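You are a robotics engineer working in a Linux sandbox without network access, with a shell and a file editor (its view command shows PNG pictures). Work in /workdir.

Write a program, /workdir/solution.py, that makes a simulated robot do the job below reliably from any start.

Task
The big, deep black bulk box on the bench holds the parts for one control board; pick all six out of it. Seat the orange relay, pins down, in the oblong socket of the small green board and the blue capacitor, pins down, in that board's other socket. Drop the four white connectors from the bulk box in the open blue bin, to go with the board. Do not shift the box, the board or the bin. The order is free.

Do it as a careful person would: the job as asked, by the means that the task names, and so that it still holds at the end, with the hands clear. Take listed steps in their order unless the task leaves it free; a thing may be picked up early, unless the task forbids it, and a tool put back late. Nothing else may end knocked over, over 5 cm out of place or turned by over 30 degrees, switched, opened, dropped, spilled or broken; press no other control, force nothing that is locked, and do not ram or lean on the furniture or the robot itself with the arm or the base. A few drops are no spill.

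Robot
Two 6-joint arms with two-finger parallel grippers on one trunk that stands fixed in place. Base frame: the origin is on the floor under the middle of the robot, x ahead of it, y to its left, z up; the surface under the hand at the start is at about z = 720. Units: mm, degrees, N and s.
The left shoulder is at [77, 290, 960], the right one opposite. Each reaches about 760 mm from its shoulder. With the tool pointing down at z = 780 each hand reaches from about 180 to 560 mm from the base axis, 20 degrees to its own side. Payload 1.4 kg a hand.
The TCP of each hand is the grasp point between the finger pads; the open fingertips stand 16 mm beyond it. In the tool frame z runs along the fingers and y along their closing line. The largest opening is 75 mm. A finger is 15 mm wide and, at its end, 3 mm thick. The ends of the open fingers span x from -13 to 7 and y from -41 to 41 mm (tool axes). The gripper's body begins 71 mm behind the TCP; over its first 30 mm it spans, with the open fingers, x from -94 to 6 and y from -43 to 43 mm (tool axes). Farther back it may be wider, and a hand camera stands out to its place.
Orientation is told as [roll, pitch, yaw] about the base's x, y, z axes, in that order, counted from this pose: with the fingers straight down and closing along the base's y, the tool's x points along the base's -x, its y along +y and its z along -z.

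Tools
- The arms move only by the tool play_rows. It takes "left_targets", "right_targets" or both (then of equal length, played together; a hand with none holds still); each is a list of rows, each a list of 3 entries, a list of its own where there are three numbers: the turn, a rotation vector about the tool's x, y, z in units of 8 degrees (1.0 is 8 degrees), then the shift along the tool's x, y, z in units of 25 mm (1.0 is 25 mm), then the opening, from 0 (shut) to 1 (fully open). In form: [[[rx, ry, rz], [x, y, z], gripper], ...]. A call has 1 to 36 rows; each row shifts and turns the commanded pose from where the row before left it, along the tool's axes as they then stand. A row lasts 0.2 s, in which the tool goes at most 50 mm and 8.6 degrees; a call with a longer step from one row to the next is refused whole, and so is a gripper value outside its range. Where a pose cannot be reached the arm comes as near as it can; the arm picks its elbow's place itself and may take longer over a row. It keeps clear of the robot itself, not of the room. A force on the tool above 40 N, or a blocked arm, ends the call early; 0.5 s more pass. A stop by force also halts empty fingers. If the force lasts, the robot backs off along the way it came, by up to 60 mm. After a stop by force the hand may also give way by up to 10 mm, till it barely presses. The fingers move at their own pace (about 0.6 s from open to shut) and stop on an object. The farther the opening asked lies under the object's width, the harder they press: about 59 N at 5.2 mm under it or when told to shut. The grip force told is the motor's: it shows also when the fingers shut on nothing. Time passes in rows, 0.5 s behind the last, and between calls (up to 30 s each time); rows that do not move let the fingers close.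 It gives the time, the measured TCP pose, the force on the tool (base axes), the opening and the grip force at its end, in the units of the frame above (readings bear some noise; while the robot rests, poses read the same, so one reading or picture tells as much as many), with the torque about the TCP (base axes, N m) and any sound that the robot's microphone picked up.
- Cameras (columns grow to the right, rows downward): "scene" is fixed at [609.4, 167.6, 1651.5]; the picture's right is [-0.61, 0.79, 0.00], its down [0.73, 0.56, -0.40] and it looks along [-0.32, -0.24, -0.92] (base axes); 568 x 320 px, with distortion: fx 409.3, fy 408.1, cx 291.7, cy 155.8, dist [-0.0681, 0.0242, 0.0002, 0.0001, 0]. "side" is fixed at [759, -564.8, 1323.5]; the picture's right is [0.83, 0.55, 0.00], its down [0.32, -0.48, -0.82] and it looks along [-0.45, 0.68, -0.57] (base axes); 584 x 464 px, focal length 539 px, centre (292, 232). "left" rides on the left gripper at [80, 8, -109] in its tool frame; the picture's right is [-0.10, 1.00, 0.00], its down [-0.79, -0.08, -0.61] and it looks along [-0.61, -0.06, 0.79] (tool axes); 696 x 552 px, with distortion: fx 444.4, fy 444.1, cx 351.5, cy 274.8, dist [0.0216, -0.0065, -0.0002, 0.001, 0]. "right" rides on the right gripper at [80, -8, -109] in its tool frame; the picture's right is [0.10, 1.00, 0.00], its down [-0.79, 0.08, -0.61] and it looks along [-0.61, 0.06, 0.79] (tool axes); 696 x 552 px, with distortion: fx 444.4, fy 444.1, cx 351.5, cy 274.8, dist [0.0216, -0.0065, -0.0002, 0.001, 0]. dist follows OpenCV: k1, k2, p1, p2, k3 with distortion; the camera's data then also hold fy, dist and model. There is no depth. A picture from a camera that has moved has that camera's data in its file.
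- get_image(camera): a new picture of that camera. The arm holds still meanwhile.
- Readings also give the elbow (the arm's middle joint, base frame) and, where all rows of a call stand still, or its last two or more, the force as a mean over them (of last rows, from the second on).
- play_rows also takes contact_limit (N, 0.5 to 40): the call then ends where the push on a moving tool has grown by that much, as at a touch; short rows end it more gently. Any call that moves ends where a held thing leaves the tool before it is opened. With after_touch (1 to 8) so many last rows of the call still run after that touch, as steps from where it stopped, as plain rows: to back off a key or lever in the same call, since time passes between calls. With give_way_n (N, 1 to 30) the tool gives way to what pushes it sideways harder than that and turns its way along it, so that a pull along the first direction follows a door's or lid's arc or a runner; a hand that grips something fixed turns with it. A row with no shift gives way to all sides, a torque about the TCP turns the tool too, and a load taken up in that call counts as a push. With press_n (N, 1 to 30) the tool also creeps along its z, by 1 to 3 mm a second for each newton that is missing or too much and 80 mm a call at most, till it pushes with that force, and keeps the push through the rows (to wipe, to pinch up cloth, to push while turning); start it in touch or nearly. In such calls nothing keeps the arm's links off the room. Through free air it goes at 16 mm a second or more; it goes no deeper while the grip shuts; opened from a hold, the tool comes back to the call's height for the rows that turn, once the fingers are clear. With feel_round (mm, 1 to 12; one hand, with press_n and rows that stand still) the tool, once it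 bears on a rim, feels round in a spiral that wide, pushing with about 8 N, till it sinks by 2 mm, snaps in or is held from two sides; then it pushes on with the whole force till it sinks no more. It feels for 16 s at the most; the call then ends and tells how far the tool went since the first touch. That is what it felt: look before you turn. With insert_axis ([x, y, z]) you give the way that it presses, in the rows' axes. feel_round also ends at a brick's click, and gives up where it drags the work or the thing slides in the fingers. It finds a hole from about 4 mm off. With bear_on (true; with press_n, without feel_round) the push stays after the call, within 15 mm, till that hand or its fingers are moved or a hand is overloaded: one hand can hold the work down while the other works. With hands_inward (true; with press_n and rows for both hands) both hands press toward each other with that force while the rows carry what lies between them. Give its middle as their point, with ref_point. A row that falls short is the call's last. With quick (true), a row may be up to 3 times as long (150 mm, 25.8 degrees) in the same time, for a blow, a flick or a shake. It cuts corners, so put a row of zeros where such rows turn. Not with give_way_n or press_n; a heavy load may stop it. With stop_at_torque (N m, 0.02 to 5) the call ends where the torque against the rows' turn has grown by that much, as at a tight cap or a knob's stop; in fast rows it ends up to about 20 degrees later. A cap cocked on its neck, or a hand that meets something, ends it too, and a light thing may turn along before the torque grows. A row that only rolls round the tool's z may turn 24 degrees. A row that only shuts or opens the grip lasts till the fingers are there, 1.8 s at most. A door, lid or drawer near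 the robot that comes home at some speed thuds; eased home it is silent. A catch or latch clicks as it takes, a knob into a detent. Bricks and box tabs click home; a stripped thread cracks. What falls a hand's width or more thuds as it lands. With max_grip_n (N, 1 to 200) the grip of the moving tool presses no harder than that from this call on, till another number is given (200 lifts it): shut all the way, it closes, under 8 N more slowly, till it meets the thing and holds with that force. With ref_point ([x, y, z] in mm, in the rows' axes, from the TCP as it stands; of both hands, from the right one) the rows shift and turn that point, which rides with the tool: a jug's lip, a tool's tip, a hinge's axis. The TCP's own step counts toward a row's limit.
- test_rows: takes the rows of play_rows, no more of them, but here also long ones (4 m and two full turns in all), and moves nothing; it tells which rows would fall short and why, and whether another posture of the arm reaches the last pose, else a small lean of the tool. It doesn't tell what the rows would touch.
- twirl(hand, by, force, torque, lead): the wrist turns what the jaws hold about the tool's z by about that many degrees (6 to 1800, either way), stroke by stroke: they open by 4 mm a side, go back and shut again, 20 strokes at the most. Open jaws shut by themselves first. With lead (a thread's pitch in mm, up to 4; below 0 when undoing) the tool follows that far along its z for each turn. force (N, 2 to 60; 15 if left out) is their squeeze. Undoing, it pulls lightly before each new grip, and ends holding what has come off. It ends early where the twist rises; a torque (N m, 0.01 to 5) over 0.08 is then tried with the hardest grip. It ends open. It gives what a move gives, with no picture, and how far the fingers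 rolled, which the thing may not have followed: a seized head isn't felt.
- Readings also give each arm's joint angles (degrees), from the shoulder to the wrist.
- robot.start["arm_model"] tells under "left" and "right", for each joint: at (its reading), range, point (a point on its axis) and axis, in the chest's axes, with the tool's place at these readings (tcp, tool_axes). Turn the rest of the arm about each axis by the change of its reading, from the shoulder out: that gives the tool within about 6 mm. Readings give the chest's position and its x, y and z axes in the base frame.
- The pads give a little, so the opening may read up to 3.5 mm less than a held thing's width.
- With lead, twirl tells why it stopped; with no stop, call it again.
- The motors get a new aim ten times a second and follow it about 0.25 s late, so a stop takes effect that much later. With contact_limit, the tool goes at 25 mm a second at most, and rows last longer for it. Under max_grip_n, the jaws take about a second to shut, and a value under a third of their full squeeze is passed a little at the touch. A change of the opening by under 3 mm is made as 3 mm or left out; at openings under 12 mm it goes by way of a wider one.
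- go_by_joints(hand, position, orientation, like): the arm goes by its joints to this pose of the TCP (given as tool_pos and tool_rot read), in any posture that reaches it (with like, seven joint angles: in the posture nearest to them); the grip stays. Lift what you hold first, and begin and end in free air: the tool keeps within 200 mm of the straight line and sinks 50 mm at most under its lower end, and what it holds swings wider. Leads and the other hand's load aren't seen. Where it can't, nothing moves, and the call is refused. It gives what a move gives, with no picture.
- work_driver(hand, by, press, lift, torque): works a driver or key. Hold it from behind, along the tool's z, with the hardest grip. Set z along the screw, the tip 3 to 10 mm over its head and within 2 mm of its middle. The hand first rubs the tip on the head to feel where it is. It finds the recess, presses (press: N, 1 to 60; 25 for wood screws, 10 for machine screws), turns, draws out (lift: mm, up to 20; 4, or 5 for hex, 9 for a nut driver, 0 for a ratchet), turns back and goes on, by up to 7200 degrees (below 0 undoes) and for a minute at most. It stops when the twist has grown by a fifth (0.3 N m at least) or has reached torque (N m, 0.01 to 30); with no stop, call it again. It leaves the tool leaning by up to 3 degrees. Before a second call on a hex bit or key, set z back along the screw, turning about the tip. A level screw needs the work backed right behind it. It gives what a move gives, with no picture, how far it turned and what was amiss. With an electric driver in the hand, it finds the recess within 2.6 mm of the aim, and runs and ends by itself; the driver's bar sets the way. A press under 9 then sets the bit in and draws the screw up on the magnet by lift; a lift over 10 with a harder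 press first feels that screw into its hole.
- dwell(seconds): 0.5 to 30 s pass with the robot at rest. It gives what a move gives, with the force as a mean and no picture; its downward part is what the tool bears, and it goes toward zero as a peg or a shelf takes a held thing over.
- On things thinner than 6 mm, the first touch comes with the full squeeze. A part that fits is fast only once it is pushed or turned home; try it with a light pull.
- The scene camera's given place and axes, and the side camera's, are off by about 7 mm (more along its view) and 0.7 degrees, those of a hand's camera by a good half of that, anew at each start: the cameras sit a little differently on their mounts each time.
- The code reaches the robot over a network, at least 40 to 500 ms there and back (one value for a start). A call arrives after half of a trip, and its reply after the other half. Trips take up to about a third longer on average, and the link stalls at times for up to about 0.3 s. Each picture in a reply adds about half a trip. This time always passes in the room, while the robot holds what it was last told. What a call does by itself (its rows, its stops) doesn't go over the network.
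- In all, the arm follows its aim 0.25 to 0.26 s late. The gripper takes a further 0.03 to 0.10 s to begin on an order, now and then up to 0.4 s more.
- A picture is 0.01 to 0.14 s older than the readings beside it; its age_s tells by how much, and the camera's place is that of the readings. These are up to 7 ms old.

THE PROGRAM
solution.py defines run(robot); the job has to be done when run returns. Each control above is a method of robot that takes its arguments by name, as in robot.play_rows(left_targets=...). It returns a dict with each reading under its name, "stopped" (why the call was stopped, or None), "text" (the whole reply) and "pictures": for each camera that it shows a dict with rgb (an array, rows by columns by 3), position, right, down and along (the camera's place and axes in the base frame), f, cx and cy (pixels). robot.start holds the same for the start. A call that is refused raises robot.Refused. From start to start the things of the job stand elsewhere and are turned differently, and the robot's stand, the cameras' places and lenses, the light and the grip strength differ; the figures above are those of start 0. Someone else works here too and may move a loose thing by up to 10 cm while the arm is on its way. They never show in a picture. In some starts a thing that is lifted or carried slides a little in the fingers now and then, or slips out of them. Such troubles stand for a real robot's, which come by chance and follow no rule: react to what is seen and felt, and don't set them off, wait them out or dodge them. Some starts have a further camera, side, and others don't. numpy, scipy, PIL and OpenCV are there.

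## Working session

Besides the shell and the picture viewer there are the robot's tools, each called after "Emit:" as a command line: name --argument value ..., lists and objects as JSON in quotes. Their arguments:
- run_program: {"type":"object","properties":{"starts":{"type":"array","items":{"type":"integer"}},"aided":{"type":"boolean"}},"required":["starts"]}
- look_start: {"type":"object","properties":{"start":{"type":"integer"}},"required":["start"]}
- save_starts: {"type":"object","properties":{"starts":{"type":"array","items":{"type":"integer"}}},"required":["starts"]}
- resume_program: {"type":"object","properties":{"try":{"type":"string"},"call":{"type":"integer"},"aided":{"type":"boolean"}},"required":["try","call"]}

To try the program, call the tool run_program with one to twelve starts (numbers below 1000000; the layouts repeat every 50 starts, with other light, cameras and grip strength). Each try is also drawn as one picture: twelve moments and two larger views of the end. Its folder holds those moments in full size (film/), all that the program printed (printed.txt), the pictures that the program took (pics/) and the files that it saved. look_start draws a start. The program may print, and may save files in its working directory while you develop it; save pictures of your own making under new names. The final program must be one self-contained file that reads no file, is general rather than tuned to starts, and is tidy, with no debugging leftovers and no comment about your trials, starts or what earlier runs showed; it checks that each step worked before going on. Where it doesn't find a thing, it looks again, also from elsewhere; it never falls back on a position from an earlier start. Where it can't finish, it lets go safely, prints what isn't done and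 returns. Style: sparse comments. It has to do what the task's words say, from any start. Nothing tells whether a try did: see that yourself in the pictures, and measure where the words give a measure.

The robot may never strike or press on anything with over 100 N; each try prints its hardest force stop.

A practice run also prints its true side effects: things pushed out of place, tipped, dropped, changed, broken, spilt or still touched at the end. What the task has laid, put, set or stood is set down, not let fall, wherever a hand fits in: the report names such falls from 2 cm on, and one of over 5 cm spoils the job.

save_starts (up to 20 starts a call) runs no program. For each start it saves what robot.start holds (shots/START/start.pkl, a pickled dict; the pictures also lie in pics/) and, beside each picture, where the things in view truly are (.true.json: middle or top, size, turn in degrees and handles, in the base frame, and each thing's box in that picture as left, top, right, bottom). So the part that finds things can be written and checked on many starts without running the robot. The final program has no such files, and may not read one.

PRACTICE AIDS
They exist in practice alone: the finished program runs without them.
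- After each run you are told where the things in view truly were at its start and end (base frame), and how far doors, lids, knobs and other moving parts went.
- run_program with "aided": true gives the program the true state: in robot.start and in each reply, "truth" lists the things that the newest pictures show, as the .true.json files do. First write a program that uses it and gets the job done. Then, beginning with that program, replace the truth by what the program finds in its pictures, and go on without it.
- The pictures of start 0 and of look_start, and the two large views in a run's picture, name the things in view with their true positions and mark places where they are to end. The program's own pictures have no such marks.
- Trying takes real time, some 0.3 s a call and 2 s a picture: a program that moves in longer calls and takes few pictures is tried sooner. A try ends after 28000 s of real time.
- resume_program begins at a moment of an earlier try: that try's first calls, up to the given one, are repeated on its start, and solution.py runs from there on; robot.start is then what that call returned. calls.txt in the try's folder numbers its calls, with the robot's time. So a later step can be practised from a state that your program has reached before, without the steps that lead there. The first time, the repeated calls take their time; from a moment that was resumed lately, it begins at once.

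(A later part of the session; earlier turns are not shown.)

```bash
cd /workdir/dev; cat src/1_geo.py src/2_kinds.py src/3_vis.py
```

```text
"""Seat the relay and the capacitor on the control board and put the connectors in the bin.

The hand cameras fit outline models of the things. A filter uses these fits to learn how each arm's
readings err, so that every grasp and insertion is steered by what the camera sees. Units: mm, degrees.
"""
import contextlib
import functools
import itertools

import cv2
import numpy as np
from scipy import ndimage
from scipy.spatial.transform import Rotation

X, Y, Z = np.eye(3)
norm, inv = np.linalg.norm, np.linalg.inv


def turn(vector):
    """Rotation matrix of a rotation vector in degrees."""
    return cv2.Rodrigues(np.radians(np.asarray(vector, float)))[0]


def turn_of(R):
    return Rotation.from_matrix(R[:3, :3]).as_rotvec(degrees=True)


def pose(p=(0, 0, 0), R=np.eye(3)):
    T = np.eye(4)
    T[:3, :3], T[:3, 3] = R, p
    return T


def raised(T, height):
    return pose(Z * height) @ T


def turned(vector, about):
    return pose(about, turn(vector)) @ pose(-about)


def nudge(v):
    return pose(v[:3], turn(v[3:]))


def nudge_of(T):
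    return np.r_[T[:3, 3], turn_of(T)]


def apply(T, points):
    return np.asarray(points, float) @ T[:3, :3].T + T[:3, 3]


def wrap(angle, period=360):
    return (angle + period / 2) % period - period / 2


def angle_about(axis, a, b):
    return np.degrees(np.arctan2(np.linalg.det([axis, a, b]), a @ b - (a @ axis) * (b @ axis)))


def block(size, low, high, at=(0, 0), bevel=0.0):
    a, b = size[0] / 2, size[1] / 2
    return np.array([[at[0] + i * x, at[1] + j * y, z] for z in {low, high}
                     for x, y in {(a - bevel, b), (a, b - bevel)} for i in (-1, 1) for j in (-1, 1)])


def drum(radius, low, high, at=(0, 0), sides=24):
    angles = (np.arange(sides) + 0.5) * 2 * np.pi / sides
    return np.array([[at[0] + radius * np.cos(a), at[1] + radius * np.sin(a), z] for z in {low, high} for a in angles])


def solid(size, low, high, at=(0, 0)):
    """A cuboid as its middle and its half sizes."""
    return np.array([[*at, (low + high) / 2], [size[0] / 2, size[1] / 2, (high - low) / 2]])


def tub(size, height, taper):
    return np.r_[block(size, height - 5, height, bevel=4), block(np.subtract(size, taper), 0, 0, bevel=4)]


def walls(size, thick):
    a, b, height = size
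    return [s for side in (-0.5, 0.5) for s in (solid((thick, b), 0, height, (side * (a - thick), 0)),
                                                solid((a, thick), 0, height, (0, side * (b - thick))))]


class Kind:
    """A thing's model, with its origin under its middle.

    shapes: convex corner sets, each with weights for the fall of red, green, blue and any colour across its outline.
    base: the corners of the black face that bears the pins.
    """

    def __init__(self, name, size, shapes, solids=None, base=None, corners=None):
        self.name, self.size, self.shapes, self.base = name, np.array(size, float), shapes, base
        self.small = solids is None
        self.solids = [solid(size, 0, size[2])] if self.small else solids
        self.middle = Z * size[2] / 2
        self.corners = block(size, 0, size[2]) if corners is None else corners


DARK, LIGHT, GREEN, CREASE = (0, -1, 0, 0), (0, 1, 0, 0), (0, 1, -1, 0), (0, 0, 0, 0.3)
WHITE, METAL, ORANGE, BLUE = (1, 0, -0.7, 0.1), (1, 0, -1, 0), (0.8, -0.2, -0.6, 0.05), (-0.4, -0.5, 1, 0.2)
RIM, BOARD_TOP, FLOOR = 6, 8, 4
ROCKING = 3  # a board with a foot over the bench's edge tilts under load
RELAY_SOCKET, CAPACITOR_SOCKET = (-35, 12), (25, 12)

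RELAY = Kind("relay", (29, 15, 24), [(block((29.1, 15.1), 4.1, 23.9, bevel=0.9), ORANGE),
                                     (block((28.8, 14.95), 24, 24), CREASE)], base=block((29, 15), 4.1, 4.1))
CAPACITOR = Kind("capacitor", (18, 18, 28), [(np.r_[drum(9.06, 4.2, 27.3), drum(8.2, 3.4, 28)], BLUE),
                                             (drum(7, 28.25, 28.25), METAL)],
                 base=drum(8.2, 3.4, 3.4), corners=drum(9, 0, 28))
CONNECTOR = Kind("connector", (18, 14, 16), [(block((18, 14), 3, 14.5, bevel=0.4), WHITE),
                                             (block((18.4, 14.4), 14.8, 14.8), CREASE)])
BOX = Kind("box", (240, 280, 85), [(tub((242, 282), 84, 18), LIGHT)], walls((244, 284, 85), 10))
BIN = Kind("bin", (210, 150, 50), [(tub((213, 153), 48.5, 12), LIGHT)], walls((212, 152, 50), 8))
BOARD = Kind("board", (130, 90, BOARD_TOP),
             [(block((130.4, 90.6), 7.7, 7.7), GREEN),
              (block((36.95, 23.1), 7.7, BOARD_TOP + RIM, RELAY_SOCKET), DARK),
              (drum(13.42, 7.7, BOARD_TOP + RIM, CAPACITOR_SOCKET, 12), DARK),
              (block((13.7, 11.4), 7.7, 10.3, (19.8, -22)), DARK),
              (block((7.6, 25.3), 7.7, 10.8, (56.8, 0)), DARK)],
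             [solid((130, 90), 0, BOARD_TOP), solid((38, 24), 0, BOARD_TOP + RIM, RELAY_SOCKET),
              solid((26, 26), 0, BOARD_TOP + RIM, CAPACITOR_SOCKET)])
SOCKETS = {RELAY: pose((*RELAY_SOCKET, BOARD_TOP)), CAPACITOR: pose((*CAPACITOR_SOCKET, BOARD_TOP))}

# The gripper in tool axes; a finger's y counts from its pad.
OPEN, EMPTY, TIP, PINCH = 75.0, 6.0, 16.0, np.array([-1.0, 0, 10])
GAP, CARRY = 17, 140  # opening beyond a part's width; height of the tool over the bench on its way
DOWN = np.diag([-1.0, 1, -1])
FINGER_EDGES = ([(6, 12.7, -25), (6, 7.7, -12.5), (6, 3.1, 13.9)],
                [(5, 0, TIP), (-4.7, 0, TIP), (-20, 0, -0.9), (-39.7, 1.5, -22.8)])
FINGER_SECTIONS = np.array([(TIP, -5, 6, 3), (-12.5, -31, 6, 8), (-27, -48, 6, 14), (-55, -48, 6, 25)])  # z, x from, to, y


def sample(image, uv):
    uv = np.clip(uv, -9999, 9999).astype(np.float32)
    if uv.ndim == 3:
        return cv2.remap(image, uv, None, cv2.INTER_LINEAR)
    return cv2.remap(image, uv[None], None, cv2.INTER_LINEAR)[0]


def fill(image, uv, value):
    return cv2.fillConvexPoly(image, cv2.convexHull(np.clip(uv, -9999, 9999).round().astype(np.int32)), value)


def told_pose(picture):
    return pose(picture["position"], turn(turn_of(np.c_[picture["right"], picture["down"], picture["along"]])))


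def colour_cast(picture):
    """The tint of the grey gripper at the foot of a hand camera's picture."""
    rgb = np.asarray(picture["rgb"], np.float32)
    rows, columns = rgb.shape[:2]
    grey = rgb[int(0.78 * rows):, columns // 5:-columns // 5].reshape(-1, 3) + 4
    return np.median(grey / grey.mean(axis=1, keepdims=True), axis=0)


class View:
    """A hand camera's picture, undistorted and colour-balanced."""

    def __init__(self, picture, cast):
        f = picture["f"]
        self.K = np.array([[f, 0, picture["cx"]], [0, picture.get("fy", f), picture["cy"]], [0, 0, 1]])
        rgb = np.asarray(picture["rgb"], np.float32)
        rows, columns = rgb.shape[:2]
        lens = np.array(picture.get("dist", np.zeros(5)), float)
        maps = cv2.initUndistortRectifyMap(self.K, lens, None, self.K, (columns, rows), cv2.CV_32FC1)
        rgb = cv2.remap(rgb, *maps, cv2.INTER_CUBIC, borderMode=cv2.BORDER_REPLICATE).clip(0, 255)
        self.rgb = cv2.GaussianBlur(rgb / (1 + (cast - 1) * (1 - (rgb / 255) ** 3)), (0, 0), 0.6)
        self.free = np.pad(np.ones((rows - 8, columns - 8), np.float32), 4)
        self.masks = {kind: np.dstack([cv2.blur(np.float32(30 * likeness(self, kind)), (3, 3))] * 3) for kind in (BOX, BIN)}

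    def project(self, points):
        return points[..., :2] / np.maximum(points[..., 2:], 1e-3) * np.diag(self.K)[:2] + self.K[:2, 2]

    def mean(self, image, corners):
        """The mean of an image within the outline of some points (camera axes)."""
        weights = fill(0 * self.free, self.project(corners), 1) * self.free
        return np.sum(image * weights) / (weights.sum() + 1e-6)

    def mask_gripper(self, mount, width):
        sections = [[(x, y + width / 2, z) for x in xs for y in (0, thick)] for z, *xs, thick in FINGER_SECTIONS]
        pieces = [np.array(a + b) * [1, side, 1] for a, b in zip(sections, sections[1:]) for side in (-1, 1)]
        for corners in pieces + [block((60, 300), -70, -54, (-24, 0))]:
            fill(self.free, self.project(apply(inv(mount), corners)), 0)
        self.free = cv2.erode(self.free, np.ones((5, 5)))

    def sees(self, points, blocks=()):
        """Which points (camera axes) are in the picture and behind neither the gripper nor one of the blocks."""
        seen = sample(self.free, self.project(points)) > 0.99
        for into, half in blocks:
            rays = points[seen] @ into[:3, :3].T + 1e-9
            a, b = (-half - into[:3, 3]) / rays, (half - into[:3, 3]) / rays
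            enter, leave = np.minimum(a, b).max(axis=1), np.maximum(a, b).min(axis=1)
            seen[seen] = (enter > leave) | (enter > 1) | (leave < 0)
        return seen


def find_mount(views, mount):
    """The camera's true place on the tool, from the outlines of the open fingers."""
    tensor = 0
    for view in views:
        gx, gy = (cv2.Sobel(view.rgb, -1, *d, scale=1 / 8) for d in ((1, 0), (0, 1)))
        t = np.dstack([(gx * gx).sum(2), 2 * (gx * gy).sum(2), (gy * gy).sum(2)])
        tensor = tensor + t / (t[..., :1] + t[..., 2:] + 30) ** 0.7
    lines = [np.linspace(a, b, int(norm(np.subtract(a, b)) / 2) + 2) for e in FINGER_EDGES for a, b in zip(e, e[1:])]
    ends = np.concatenate([np.stack([line[:-1], line[1:]], 1) for line in lines]) + Y * OPEN / 2
    ends = apply(inv(mount), np.concatenate([ends, ends * [1, -1, 1]]))
    tx, ty = np.diff(views[0].project(ends), axis=1)[:, 0].T
    across = np.c_[ty * ty, -tx * ty, tx * tx] / (tx * tx + ty * ty)[:, None]
    shift = np.zeros(3)
    for span, step in ((16, 0.4), (1.5, 0.08)):
        lateral = np.arange(-span, span, step)
        grid = np.stack(np.meshgrid(np.arange(-span, span, 2.5 * step), lateral, lateral, indexing="ij")[::-1], -1)
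        grid = shift + grid.reshape(len(grid), -1, 1, 3)
        scores = [(sample(tensor, views[0].project(ends.mean(axis=1) + g)) * across).sum(axis=(1, 2)) for g in grid]
        shift = grid.reshape(-1, 3)[np.argmax(scores)]
    return mount @ pose(-shift)


def outline(view, T, kind):
    """Points along a thing's outlines: place on the thing, outward normal in the picture, colour weights."""
    found, eye = [np.zeros((0, 9))], inv(T)[:3, 3]
    shapes = [(corners, tint) for corners, tint in kind.shapes if np.ptp(corners[:, 2]) or eye[2] > corners[0, 2] + 25]
    shows_base = kind.base is not None and eye[2] < -0.15 * norm(eye)
    for shape, tint in shapes + ([(kind.base, np.negative(shapes[0][1]))] if shows_base else []):
        corners = shape[apply(T, shape)[:, 2] > 30]
        if len(corners) < 3:
            continue
        uv = view.project(apply(T, corners))
        ring = cv2.convexHull(uv.astype(np.float32), returnPoints=False).ravel()
        ring = np.append(ring, ring[0])
        step = np.diff(uv[ring], axis=0)
        length = norm(step, axis=1) + 1e-9
        way = np.append(0, np.cumsum(length))
        place = np.interp(np.arange(1, way[-1] - 0.1, max(2.5, way[-1] / 200)), way, np.arange(len(ring)))
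        i, part = place.astype(int), (place % 1)[:, None]
        points = corners[ring[i]] * (1 - part) + corners[ring[i + 1]] * part
        normals, shown = step[i, ::-1] * [1, -1] / length[i, None], slice(None)
        if shows_base:  # the black base stands out against the part's colour only
            upward = view.project(apply(T, Z)) - view.project(T[:3, 3])
            shown = normals @ upward > 0 if shape is kind.base else points[:, 2] > 5
        found.append(np.hstack([points, normals, np.tile(tint, (len(i), 1))])[shown])
    return np.split(np.concatenate(found), [3, 5], axis=1)


def edges(image, uv, normals, tints, reach):
    """Offset and strength of the best edge along each normal."""
    steps = np.arange(-reach - 1.5, reach + 1.6, 0.5)
    profile = sample(image, uv[:, None] + steps[:, None] * normals[:, None])
    fall, steps = (profile[:, :-4] + profile[:, 1:-3] - profile[:, 3:-1] - profile[:, 4:]) / 3, steps[3:-3]
    fall = (np.dstack([fall, norm(fall, axis=2)]) @ tints[:, :, None])[..., 0]
    a, b, c = fall[:, :-2], fall[:, 1:-1], fall[:, 2:]
    peak = b * (b > a) * (b >= c)
    k = np.arange(len(uv)), (peak * np.exp(-(steps / reach) ** 2 / 2)).argmax(axis=1)
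    return steps[k[1]] + np.clip((c - a)[k] / (abs(2 * b - a - c)[k] + 1e-6), -1, 1) / 4, peak[k]


def wrong_end(view, kind, T, blocks):
    """How much the end that faces the camera belies a part's pose, from 0 to 1: the base is black, the top is not."""
    middle = apply(T, kind.middle)
    facing = -T[:3, 2] @ middle / norm(middle)
    face = apply(T, kind.base * (0.6, 0.6, 0) + Z * (kind.size[2] if facing > 0 else 3))
    face = face[view.sees(face, blocks)]
    if len(face) < 3:
        return 0
    _, green, blue = np.median(sample(view.rgb, view.project(face)), axis=0)
    blackness = 40 - max(green, 2.3 * green - 1.3 * blue) if kind is RELAY else 25 - green
    return np.clip(4 * abs(facing) - 0.6, 0, 1) * np.clip(np.sign(facing) * blackness / 11, 0, 1)


class Fit:
    """The pose T (camera axes) at which a kind's outlines lie on the picture's edges.

    quality: the share of the visible outline that has an edge; seen: the share that is visible.
    """

    def __init__(self, view, kind, guess, spread, reaches, blocks=()):
        self.T, self.quality, self.seen, self.surprise, self.doubt = guess, 0.0, 0.0, 0.0, 0.0
        prior, (image, grain) = inv(spread), (view.masks[kind], 3) if kind in view.masks else (view.rgb, 1)
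        for reach in reaches:
            points, normals, tints = outline(view, self.T, kind)
            seen = view.sees(apply(self.T, points), blocks) if len(points) else []
            if np.sum(seen) < 12:
                return
            points, normals, tints = points[seen], normals[seen], tints[seen]
            P = apply(self.T, points)
            offset, strength = edges(image, view.project(P), grain * normals, tints, reach)
            pull = np.c_[normals, -(normals * P[:, :2]).sum(1) / P[:, 2]] * view.K[0, 0] / P[:, 2:] @ self.T[:3, :3]
            J = np.c_[pull, np.radians(np.cross(points, pull))] / grain
            trust = np.clip(strength / 4 - 0.5, 0, 1)
            variance = (0.15 * reach) ** 2 * max(1, len(points) / (10 * len(kind.shapes)))
            if kind is BOX:  # its walls mirror the bench, so only its rim is to be relied on
                variance *= np.where(points[:, 2] > kind.middle[2], 1, 100)
            step, moved = np.zeros(6), nudge_of(inv(guess) @ self.T)
            for scale in reach * np.array([1, 0.6, 0.4, 0.25]):
                weight = trust / (1 + ((offset - J @ step) / scale) ** 2) / variance
                self.info = J.T @ (J * weight[:, None])
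                step = np.linalg.solve(self.info + prior, J.T @ (weight * offset) - prior @ moved)
            self.T = self.T @ nudge(step)
        self.moved = moved + step
        self.surprise = self.moved @ prior @ self.moved
        self.quality = np.average(trust / (1 + (offset - J @ step) ** 4), weights=tints[:, :3].any(axis=1) + 0.2)
        self.seen = seen.mean()
        if kind.base is not None:
            self.doubt = wrong_end(view, kind, self.T, blocks)

    @property
    def merit(self):
        return self.quality - 0.004 * self.surprise


def bench_grid(step, z):
    return np.stack(np.meshgrid(np.arange(120, 860, step), np.arange(-480, 480, step), [z]), -1)[:, :, 0]


def likeness(view, kind):
    """How much each pixel has a thing's colour, from 0 to about 1."""
    hue, saturation, value = cv2.split(cv2.cvtColor(view.rgb, cv2.COLOR_RGB2HSV))
    if kind is BOX:
        return (np.clip(2 - 3 * value / np.percentile(value[view.free > 0], 85), 0, 1)
                * np.clip(2.5 - (view.rgb[..., 2] - view.rgb[..., 0]) / 7, 0, 1))
    if kind is CONNECTOR:
        return np.clip(view.rgb.min(axis=2) / 120 * (1 - 1.5 * saturation), 0, 2)
    tone, pale, full = {RELAY: (27, 0.2, 0.44), CAPACITOR: (203, 0.15, 0.53), BIN: (231, 0.1, 0.18)}[kind]
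    return (np.clip((22 - abs(hue - tone)) / 8, 0, 1) * np.clip((saturation - pale) / (full - pale), 0, 1)
            * np.clip(value / 30 - 1.3, 0, 1))


def guess_board(view, camera, bench):
    """The pose on the bench at which the board's outlines gather most edges."""
    grid, flux, best = bench_grid(2, bench), {}, []
    points = apply(inv(camera), grid + Z * BOARD_TOP)
    plan, seen = sample(view.rgb, view.project(points)), ndimage.binary_erosion(view.sees(points), iterations=2)
    for tint, grain in ((GREEN, 3), (DARK, 6)):
        gy, gx = np.gradient(cv2.GaussianBlur(plan @ np.float32(tint[:3]), (0, 0), 1))
        gain = seen / (np.hypot(gx, gy) + grain)
        flux[tint] = -np.gradient(gx * gain, axis=1) - np.gradient(gy * gain, axis=0)
    for yaw in range(0, 360, 4):
        R, stencils = turn(Z * yaw), {tint: np.zeros((85, 85), np.float32) for tint in flux}
        for corners, tint in BOARD.shapes:
            fill(stencils[tint], (corners @ R.T)[:, :2] / 2 + 42, 1)
        score = sum(cv2.filter2D(flux[tint], -1, stencils[tint], borderType=cv2.BORDER_CONSTANT) for tint in flux)
        best.append((score.max(), pose(grid.reshape(-1, 3)[score.argmax()], R)))
    return max(best, key=lambda b: b[0])[1]


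def guess_container(view, camera, kind, bench, blocks):
    """Two poses, a quarter turn apart, at which the box's or the bin's silhouette covers most of its colour."""
    like = (2 * likeness(view, kind) - 1) * view.free
    for into, half in blocks:
        fill(like, view.project(apply(inv(into), block(2 * half, -half[2], half[2]))), 0)
    grid, coarse = bench_grid(8, bench), cv2.blur(like, (5, 5))[::4, ::4]
    plan = sample(like.clip(0), view.project(apply(inv(camera), grid + kind.middle)))
    best = pose(grid.reshape(-1, 3)[cv2.GaussianBlur(plan, (0, 0), 6).argmax()])

    def covered(T):
        return np.sum(coarse * fill(0 * coarse, view.project(apply(inv(camera) @ T, kind.shapes[0][0])) / 4, 1))

    def improved(T, step, angle):
        moves = itertools.product(range(-4, 5), repeat=3)
        return max((pose((i * step, j * step, 0)) @ T @ pose(R=turn(Z * k * angle)) for i, j, k in moves), key=covered)

    best = improved(best, 30, 11)
    return [improved(improved(best @ pose(R=turn(Z * yaw)), 8, 3), 2, 0.8) for yaw in (0, 90)]


def guess_small(view, camera, kind, z, blocks):
    """Places at height z with a patch of a part's colour and size, the clearest first."""
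    grid = bench_grid(2, z)
    points = apply(inv(camera), grid)
    seen = np.float32(view.sees(points, blocks))
    plan = sample(likeness(view, kind), view.project(points)) * seen
    near, around = (cv2.GaussianBlur(plan, (0, 0), s) / (cv2.GaussianBlur(seen, (0, 0), s) + 0.05) for s in (3.5, 9))
    score = (near - around) * seen
    peaks = (score == ndimage.maximum_filter(score, 9)) & (score > 0.1)
    return grid[peaks][np.argsort(-score[peaks])]


def resting_turns(kind):
    """The orientations in which a part can rest on a level surface, as far as they look different."""
    rolls = {RELAY: (90 * X, 90 * Y, 180 * X), CAPACITOR: (90 * X, 180 * X), CONNECTOR: (90 * X, 90 * Y)}
    for roll in (0 * X, *rolls[kind]):
        span = 360 if norm(roll) == 90 and kind is not CONNECTOR else 1 if kind is CAPACITOR else 180
        yield from (turn(Z * yaw) @ turn(roll) for yaw in range(0, span, 20))
```

```bash
cd /workdir/dev; cat src/4_chain.py src/5_scene.py src/6_arm.py src/7_plan.py
```

```text
class Chain:
    """Kinematics of one arm: a swivel, three parallel joints and a two-joint wrist."""

    def __init__(self, model, chest):
        live = [j for j, a in enumerate(model["axis"]) if norm(a) > 0.5]
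        self.at, self.range, self.axis, self.point = (
            np.array(model[key], float)[live] for key in ("at", "range", "axis", "point"))
        self.axis /= norm(self.axis, axis=1, keepdims=True)
        self.point += chest
        self.tool = pose(model["tcp"] + chest, turn(turn_of(np.array(model["tool_axes"]).T)))
        along = np.linalg.lstsq(np.c_[self.axis[4], -self.axis[5]], self.point[5] - self.point[4], rcond=None)[0]
        self.wrist = self.point[4] + along[0] * self.axis[4]

    def links(self, q):
        T, out = np.eye(4), []
        for axis, point, angle in zip(self.axis, self.point, q - self.at):
            R = turn(axis * angle)
            T = T @ pose(point - R @ point, R)
            out.append(T)
        return out

    def forward(self, q):
        return self.links(q)[-1] @ self.tool

    def inverse(self, T, least_bend=0):
        """Joint angles for a tool pose, or for the nearest one that leaves the elbow its least bend."""
        (a1, n, _, _, a5, a6), (p1, p2, p3, p4, _, _) = self.axis, self.point
        move = T @ inv(self.tool)
        wrist = apply(move, self.wrist)
        t1 = angle_about(a1, self.wrist - p1, wrist - p1)
        R, wrist = turn(-t1 * a1) @ move[:3, :3], p1 + turn(-t1 * a1) @ (wrist - p1)
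        now = angle_about(a5, n, a6)
        t5 = np.sign(now) * np.degrees(np.arccos(np.clip(n @ R @ a6, -1, 1))) - now
        bend = angle_about(n, turn(t5 * a5) @ a6, R @ a6)
        t6 = angle_about(a6, a5, turn(-t5 * a5) @ turn(-bend * n) @ R @ a5)
        span = wrist - turn(bend * n) @ (self.wrist - p4) - p2
        upper, fore = p3 - p2, p4 - p3
        cos = (span @ span - upper @ upper - fore @ fore) / (2 * norm(upper) * norm(fore))
        now = angle_about(n, upper, fore)
        t3 = np.sign(now) * max(np.degrees(np.arccos(np.clip(cos, -1, 1))), least_bend) - now
        t2 = angle_about(n, upper + turn(t3 * n) @ fore, span)
        middle = self.range.mean(axis=1)
        return middle + wrap(self.at + [t1, t2, t3, bend - t2 - t3, t5, t6] - middle)


class Thing:
    """T is its pose while that is known; fresh tells that the newest picture showed it; misses are grasps that failed."""

    def __init__(self, kind, slot):
        self.kind, self.slot = kind, slot
        self.T, self.hint, self.fresh, self.misses = None, None, False, []

    @property
    def middle(self):
        return apply(self.T, self.kind.middle)

    def covers(self, point, margin=0.0):
        return self.T is not None and (abs(apply(inv(self.T), point)[:2]) < self.kind.size[:2] / 2 + margin).all()

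    def forget(self):
        if self.T is not None:
            self.T, self.hint, self.fresh = None, self.middle, False


def own_axes(T, sigmas):
    """Covariance of a nudge in T's own axes, from standard deviations along and about its parent's axes."""
    R = np.kron(np.eye(2), T[:3, :3])
    return R.T @ np.diag(np.square(sigmas)) @ R


class Scene:
    """What one arm knows: a Kalman filter over its reading errors, the bench's height and the things' poses."""

    PLAY, OFFSET, SAG, TWIST, BENCH = np.r_[0:6], np.r_[6:12], np.r_[12:16], np.r_[16:19], 19
    SIGMAS = np.r_[0.8, 0.8, 0.8, 0.2, 0.2, 0.2, 1, 2.5, 2.5, 2.5, 1.5, 1.5, 0.4, 0.4, 0.8, 0.8, 0.25, 0.25, 0.25, 3]
    KINDS = [BOARD, RELAY, CAPACITOR] + [CONNECTOR] * 5 + [BOX, BIN]  # a spare connector, lest a false find block a true one

    def __init__(self, chain, mount):
        self.chain, self.mount = chain, mount
        self.things = [Thing(kind, np.r_[20:26] + 6 * i) for i, kind in enumerate(self.KINDS)]
        self.board, *self.parts, self.box, self.bin = self.things
        self.P = np.diag(np.pad(self.SIGMAS, (0, 6 * len(self.things))) ** 2)
        self.x = np.zeros(len(self.P))
        self.x[self.SAG], self.x[self.BENCH] = (0.5, 0, 0.6, 1.2), 720

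    @property
    def bench(self):
        return self.x[self.BENCH]

    def known(self, but=None):
        return [t for t in self.things if t.T is not None and t is not but]

    def loose(self, kind):
        """The known parts of a kind, but for connectors in the bin."""
        return [t for t in self.known() if t.kind is kind and not (kind is CONNECTOR and self.bin.covers(t.middle))]

    def errors(self, q, x):
        """By how much the joints truly stand off their readings q."""
        chain, links = self.chain, self.chain.links(q)
        weight_at = apply(links[-1] @ chain.tool, (-44, 0, -110))
        levers = [np.linalg.det([links[j][:3, :3] @ chain.axis[j], weight_at - apply(links[j], chain.point[j]), -Z])
                  for j in range(1, 5)]
        return x[self.OFFSET] + np.r_[0, x[self.SAG] * levers / 100, 0]

    def tool(self, q, change=0.0):
        x = self.x + change
        return self.chain.forward(q + self.errors(q, x)) @ nudge(x[self.PLAY]) @ turned(x[self.TWIST], Z * TIP)

    def joints(self, T, rounds=3):
        """The readings at which the tool truly has the pose T."""
        q = true = self.chain.inverse(T @ inv(nudge(self.x[self.PLAY]) @ turned(self.x[self.TWIST], Z * TIP)), 11)
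        for _ in range(rounds):
            q = true - self.errors(q, self.x)
        return q

    def contained(self, point):
        return self.box.covers(point, -8) or self.bin.covers(point, -8)

    def ground(self, point):
        """Height of the surface under a point."""
        if self.contained(point):
            return self.bench + FLOOR
        return self.bench + (BOARD_TOP if self.board.covers(point) else 0)

    def loosen(self, slot, spread, keep=0.0):
        self.x[slot] *= keep
        self.P[slot] *= keep
        self.P[:, slot] *= keep
        self.P[np.ix_(slot, slot)] += (1 - keep ** 2) * spread

    def put(self, thing, T, shift, lift, tilt):
        """Start a thing's estimate anew at T, with these standard deviations."""
        thing.T = T
        self.loosen(thing.slot, own_axes(T, [shift, shift, lift, tilt, tilt, 10]))

    def blocks(self, but=None, grown=0.0):
        """The solids of the known things, each as the transform into it and its half sizes."""
        return [(inv(t.T @ pose(middle)), half + grown) for t in self.known(but) for middle, half in t.kind.solids]


class Look:
    """One picture, which updates the scene: it follows the known things and finds the others on request."""

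    GOOD = {BOARD: 0.6, BOX: 0.5, BIN: 0.5, RELAY: 0.7, CAPACITOR: 0.65, CONNECTOR: 0.45}

    def __init__(self, scene, view, q, travel, shields=()):
        self.scene, self.view, self.q, self.shields = scene, view, q, list(shields)
        scene.loosen(scene.PLAY, np.diag(scene.SIGMAS[:6] ** 2), 0.85 * np.exp(-travel / 40))
        tool = scene.tool(q)
        self.sways = [tool @ inv(scene.tool(q, 0.01 * unit)) for unit in np.eye(len(scene.x))[:scene.BENCH]]
        for thing in scene.known():
            thing.fresh = False
            self.follow(thing)

    @property
    def camera(self):
        return self.scene.tool(self.q) @ self.scene.mount

    def blocks(self, thing, near=None):
        """What may hide the thing, in camera axes; with near, only what lies close to the ray to that point."""
        camera = self.camera
        blocks = [(into @ camera, half) for into, half in self.scene.blocks(thing, 0.7)] + self.shields
        if near is None:
            return blocks
        ray = np.linspace(0 * X, apply(inv(camera), near), 30)
        return [(into, half) for into, half in blocks if (abs(apply(into, ray)) < half + 30).all(axis=1).any()]

    def sensitivity(self, thing):
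        """How the thing's pose before the camera depends on the filter's state, and its covariance."""
        H = np.zeros((6, len(self.scene.x)))
        H[:, :Scene.BENCH] = np.array([nudge_of(inv(thing.T) @ sway @ thing.T) for sway in self.sways]).T / 0.01
        H[:, thing.slot], H[:3, Scene.BENCH] = np.eye(6), thing.T[2, :3]
        blur = [3, 3, 3, 1, 1, 1] if thing.kind in (BOX, BIN) else [0.1] * 6
        return H, H @ self.scene.P @ H.T + np.diag(np.square(blur))

    def fit(self, thing, reach=0):
        guess, spread = inv(self.camera) @ thing.T, self.sensitivity(thing)[1]
        reach = reach or min(4 + 2 * np.sqrt(np.trace(spread[:3, :3])) * self.view.K[0, 0] / max(guess[2, 3], 100), 18)
        reaches = [r for r in (30, 24, 18, 12, 6, 4, 3, 2, 2) if r < 1.5 * reach]
        blocks = self.blocks(thing, thing.middle if thing.kind.small else None)
        return Fit(self.view, thing.kind, guess, spread, reaches, blocks)

    def accept(self, thing, fit):
        """Take a fit into the filter if it is good."""
        if fit.quality < self.GOOD[thing.kind] or fit.surprise > 30 or (fit.doubt > 0.4 and thing.T[2, 2] < 0.7):
            return False
        scene = self.scene
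        H, spread = self.sensitivity(thing)
        PH = scene.P @ H.T
        change = PH @ np.linalg.solve(spread, fit.moved)
        scene.P -= PH @ fit.info @ inv(np.eye(6) + spread @ fit.info) @ PH.T
        scene.P = (scene.P + scene.P.T) / 2
        scene.x += change
        for other in scene.known():
            other.T = raised(other.T, change[scene.BENCH]) @ nudge(change[other.slot])
        thing.fresh = True
        return True

    def follow(self, thing):
        """Refine a known thing's pose, or forget it where it should show and does not."""
        container, camera = thing.kind in (BOX, BIN), self.camera
        nearest = apply(inv(camera) @ thing.T, thing.kind.corners)[:, 2].min()
        if container and (nearest < 50 or camera[2, 3] < self.scene.bench + 170):
            return
        fit = self.fit(thing)
        if fit.seen < (0.55 if thing.kind.small else 0.25) or self.accept(thing, fit):
            return
        if container and (fit.seen < 0.45 or fit.quality > 0.3):
            return
        self.scene.put(thing, thing.T, 5, 0.3 if container else 0.8, ROCKING if thing.kind is BOARD else 0.5)
        if not self.accept(thing, self.fit(thing, 12)):
            thing.forget()

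    def find_large(self, thing):
        """Find the board, box or bin; where too little of it shows, only note its likely place."""
        scene = self.scene

        def tried(guess, tilt):
            scene.put(thing, guess, 30, 0.1, tilt)
            return self.fit(thing, 6 + 2 * tilt if thing.kind is BOARD else 24)

        if thing.kind is BOARD:
            options = itertools.product([guess_board(self.view, self.camera, scene.bench)], (0.1, ROCKING))
        else:
            options = [(g, 0.1) for g in guess_container(self.view, self.camera, thing.kind, scene.bench, self.blocks(thing))]
        guess, tilt = max(options, key=lambda o: tried(*o).merit - 0.02 * o[1])
        fit = tried(guess, tilt)
        if fit.seen < 0.56 or fit.merit < 0.72 or not self.accept(thing, fit):
            thing.T = None
            if fit.quality > self.GOOD[thing.kind]:
                thing.hint = guess[:3, 3]

    def find_seated(self, thing):
        board = self.scene.board
        if board.fresh:
            self.scene.put(thing, board.T @ SOCKETS[thing.kind], 1.2, 0.3, 1)
            fit = self.fit(thing)
            colour = self.view.mean(likeness(self.view, thing.kind), apply(fit.T, thing.kind.shapes[0][0]))
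            if fit.seen < 0.55 or fit.merit < 0.72 or colour < 0.2 or not self.accept(thing, fit):
                thing.T = None

    def guess_rest(self, thing, way):
        """Put a part in the resting pose that matches best, near the point that lies this way from the camera."""
        scene, kind, camera, fits = self.scene, thing.kind, self.camera, []
        eye = camera[:3, 3]
        ground, blocks = scene.ground(eye + way), self.blocks(thing, eye + way)
        slack = (3, 12) if scene.board.covers(eye + way, 10) else (0.3, 0.3)
        reaches = (12, 6, 3, 2) if norm(way) > 220 else (22, 12, 6, 3, 2)

        def resting(R, sight, lift=0):
            height = ground + abs(R[2] @ kind.size) / 2
            return pose((*(eye + sight * (height + lift - eye[2]) / sight[2])[:2], height), R) @ pose(-kind.middle)

        scene.put(thing, resting(np.eye(3), way), 15, *slack)
        level = self.sensitivity(thing)[1]
        for R in resting_turns(kind):
            upright, both = R[2, 2] > 0.9, np.kron(np.eye(2), R)
            for lift in (1, -4, 6) if upright else (1,):
                fit = Fit(self.view, kind, inv(camera) @ resting(R, way, lift), both.T @ level @ both, reaches, blocks)
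                fits.append((fit.merit - (0 if upright else 0.08 + 0.4 * fit.doubt), camera @ fit.T, R))
        _, T, R = max(fits, key=lambda f: f[0])
        R = turn(Z * turn_of(T[:3, :3] @ R.T)) @ R
        scene.put(thing, resting(R, apply(T, kind.middle) - eye), 30, *slack)

    def find_small(self, things, anywhere=False):
        """Find parts of one kind in the box and the bin, or anywhere else, where they have to match more clearly."""
        scene, kind, camera = self.scene, things[0].kind, self.camera
        places = guess_small(self.view, camera, kind, scene.bench + FLOOR + 0.55 * kind.size[2], self.blocks(None))
        places = [p for p in places if scene.contained(p) != anywhere and norm(p - camera[:3, 3]) < (430 if anywhere else 600)]
        for ray in [apply(inv(camera), place) for place in places[:len(things) + 3]]:
            thing = next((t for t in things if t.T is None), None)
            if thing is None:
                return
            self.guess_rest(thing, self.camera[:3, :3] @ ray)
            fit = self.fit(thing, 6)
            crowded = any(t.kind.small and norm(t.middle - thing.middle) < 12 for t in scene.known(thing))
            clear = fit.seen > 0.6 and fit.quality * np.sqrt(fit.seen) > (0.74 if anywhere else 0.57)
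            if crowded or not clear or not self.accept(thing, fit):
                thing.T = None


class Setback(Exception):
    """A step did not work out."""


class Missing(Setback):
    """A search from all viewpoints was in vain."""


class Arm:
    """Moves one arm along paths of joint readings, making up for the joints' friction and droop."""

    FRICTION = np.array([0.25, 0.75, 0.65, 0.5, 0.35, 0.28])
    REST = np.array([-10.0, 13, 94, 73, 90, 0])

    def __init__(self, robot, side):
        self.robot, self.side, start = robot, side, robot.start
        self.chain = Chain(start["arm_model"][side], np.array(start["chest position"], float))
        self.read(start)
        self.goal, self.aim, self.opening = self.q, self.chain.forward(self.q), OPEN
        self.lead, self.droop = np.zeros(6), np.zeros(6)

    def read(self, reply):
        position, angles, self.width = (reply[f"{self.side}_{key}"] for key in ("tool_pos", "tool_rot", "gripper_width"))
        self.q = self.chain.inverse(pose(position, Rotation.from_euler("xyz", angles, degrees=True).as_matrix() @ DOWN))

    def rows_to(self, T):
        rows = []
        while True:
            step = nudge_of(inv(self.aim) @ T)
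            parts = np.ceil(max(norm(step[:3]) / 48, norm(step[3:]) / 8.2, 1))
            rows.append([(step[3:] / parts / 8).tolist(), (step[:3] / parts / 25).tolist(), self.opening / OPEN])
            self.aim = self.aim @ nudge(step / parts)
            if parts == 1:
                return rows

    def play(self, path, learn=0.7):
        """Follow the path; learn is the share of the last stop's error that is taken as droop on the way."""
        rows, correction = [], learn * (self.goal - self.q) / len(path)
        for q in path:
            self.lead = np.clip(self.lead + 5 * (q - self.goal), -self.FRICTION, self.FRICTION)
            self.goal, self.droop = q, self.droop + correction
            rows += self.rows_to(self.chain.forward(q + self.droop + self.lead))
        rows += self.rows_to(self.aim)
        for first in range(0, len(rows), 36):
            reply = self.robot.play_rows(**{f"{self.side}_targets": rows[first:first + 36]})
            self.read(reply)
            if reply["stopped"]:
                self.goal, self.aim, self.lead, self.droop = self.q, self.chain.forward(self.q), 0 * self.q, 0 * self.q
                raise Setback(reply["stopped"])

    def grip(self, opening):
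        self.opening = float(min(opening, OPEN))
        self.play([self.goal] * 3, learn=0)


def eased(count):
    return (1 - np.cos(np.linspace(0, np.pi, int(count) + 1)[1:, None])) / 2


@functools.lru_cache
def gripper_points(opening):
    """Points along the gripper's edges, and the room to keep around each."""
    finger = [[(x, y + opening / 2, z) for x, y in ((a, 0), (a, thick), (b, thick), (b, 0))]
              for z, a, b, thick in [*FINGER_SECTIONS[:3], (-27, -87, 6, 14), (-55, -87, 6, 25)]]
    body = [[(-94, -y, z), (-94, y, z), (6, y, z), (6, -y, z)] for z, y in ((-71, 45), (-100, 60), (-190, 45))]
    camera = [[(x, -y, -122 - z), (x, y, -122 - z), (x, y, z - 122), (x, -y, z - 122)]
              for x, y, z in ((6, 15, 8), (76, 15, 8), (76, 28, 20), (116, 28, 20))]
    lines = []
    for rings in (np.array(finger), np.array(finger) * [1, -1, 1], np.array(body), np.array(camera)):
        pairs = np.concatenate([np.stack([rings, np.roll(rings, 1, axis=1)], 2), np.stack([rings[1:], rings[:-1]], 2)])
        lines += [np.linspace(a, b, int(norm(a - b) / (6 + norm(a + b) / 20)) + 2) for a, b in pairs.reshape(-1, 2, 3)]
    points = np.unique(np.concatenate(lines).round(1), axis=0)
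    return points, np.minimum(1 + 0.08 * norm(points - PINCH, axis=1), 8)


def tip_height(tool):
    return apply(tool, block((12, 20), TIP, TIP))[:, 2].min()


def grasps(kind, T):
    """The ways to pinch a resting part: a cost, the tool's pose, and the part's width between the pads."""
    if kind is not CAPACITOR:
        sides = [(s * T[:3, i], kind.size[i]) for i in (0, 1) for s in (-1, 1) if abs(T[2, i]) < 0.7]
    elif abs(T[2, 2]) < 0.7:
        sides = [(s * np.cross(Z, T[:3, 2]), kind.size[0]) for s in (-1, 1)]
    else:
        sides = [(turn(Z * yaw) @ X, kind.size[0]) for yaw in range(0, 360, 15)]
    heights = apply(T, kind.corners)[:, 2]
    for (across, width), lean, roll in itertools.product(sides, (0, 8, 16, 24, 34, 42, -10, -22), (0, -12, 12, -24, 24)):
        R = turn(Z * angle_about(Z, Y, across)) @ turn(X * roll) @ turn(-Y * lean) @ DOWN
        tool = pose(apply(T, kind.middle), R) @ pose(-PINCH)
        yield abs(roll) / 3, raised(tool, max(heights.max() - 12.5, heights.min() + 4) - tip_height(tool)), width


def squared(kind, hold):
    """A part's pose in tool axes once the fingers have drawn it to their middle and square to their pads."""
    across = hold[1, :3] * (1, 1, 0) if kind is CAPACITOR else hold[1, :3].round()
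    hold = turned(np.degrees(np.cross(hold[:3, :3] @ across / norm(across), Y)), PINCH) @ hold
    return pose(-Y * apply(hold, kind.middle)) @ hold


class Planner:
    """Weighs tool poses by reach, room and sight. The tool goes to and from each straight from above."""

    def __init__(self, scene, but=None, care=1.0):
        self.scene, self.care = scene, care
        solids = [solid((2000, 2000), 0, scene.bench), solid((200, 900), 0, 905, (30, 0))]  # the bench, the robot's trunk
        if scene.board.T is not None:  # furniture may stand beyond the board's end of the bench
            edge = apply(scene.board.T, BOARD.corners)[:, 1].min() - 30
            solids.append(solid((2000, 400), 0, scene.bench + 85, (0, min(edge, -280) - 200)))
        if scene.bin.T is not None:  # tall things may stand at the back of the bench
            solids.append(solid((400, 2000), 0, scene.bench + 160, (scene.bin.middle[0] + 240, 0)))
        self.into, self.half = map(np.array, zip(*[(pose(-middle), half) for middle, half in solids], *scene.blocks(but)))

    def room(self, points):
        local = points @ self.into[:, :3, :3].transpose(0, 2, 1) + self.into[:, None, :3, 3]
        return norm((abs(local) - self.half[:, None]).clip(0), axis=2).min(axis=0)

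    def strain(self, tool, bend=37):
        """A cost that grows towards the joints' limits and a stretched elbow."""
        q = self.scene.joints(tool, 1)
        spare = np.r_[q - self.scene.chain.range[:, 0] - 4, self.scene.chain.range[:, 1] - q - 4, q[2] - bend]
        return np.exp(-spare / 5).sum() if spare.min() > 0 else np.inf

    def above(self, tool):
        return raised(tool, max(self.scene.bench + CARRY - tool[2, 3], 0))

    def spare_room(self, tool, opening):
        points, margins = gripper_points(opening)
        return (self.room(apply(tool, points)) - self.care * margins).min()

    def cost(self, tool, opening):
        cost = self.strain(tool) + 10 * (1 + tool[2, 2])
        if cost == np.inf:
            return cost
        room = self.spare_room(tool, opening)
        if room < 0:
            return np.inf
        return cost + np.exp(-room / 3) + self.strain(self.above(tool), 27)

    def hidden(self, tool, point):
        """Whether something stands between the camera and a point, given in tool axes."""
        ray = np.linspace(self.scene.mount[:3, 3], point, 60)
        return self.room(apply(tool, ray[norm(ray - point, axis=1) > 35])).min() < 5

    def cheapest(self, options, opening, limit=np.inf):
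        """The best of the tool poses, each given with a cost of its own, and its whole cost."""
        best = None
        for extra, tool in sorted(options, key=lambda o: o[0] + 10 * o[1][2, 2]):
            if extra + 10 * (1 + tool[2, 2]) >= limit - 0.2:
                break
            cost = extra + self.cost(tool, opening)
            if cost < limit:
                best, limit = tool, cost
        return best, np.inf if best is None else limit

    def transfer(self, part, releases, limit=np.inf):
        """The best grasp of a part, in its own axes, for one of the releases that suit that hold."""
        best, T, costs = None, part.T, []
        for cost, tool, width in grasps(part.kind, T):
            cost += 2 * sum(norm(nudge_of(inv(tool) @ miss)) < 20 for miss in part.misses)
            cost += self.cost(tool, width + GAP) if cost < limit else 0
            if cost < limit:
                costs.append((cost + 3 * self.hidden(tool, PINCH), tool, width))
        for cost, tool, width in sorted(costs, key=lambda c: c[0]):
            if cost < limit:
                cost += self.cheapest(releases(squared(part.kind, inv(tool) @ T)), width + GAP, limit - cost)[1]
                if cost < limit:
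                    best, limit = (inv(T) @ tool, width), cost
        return best, np.inf if best is None else limit
```

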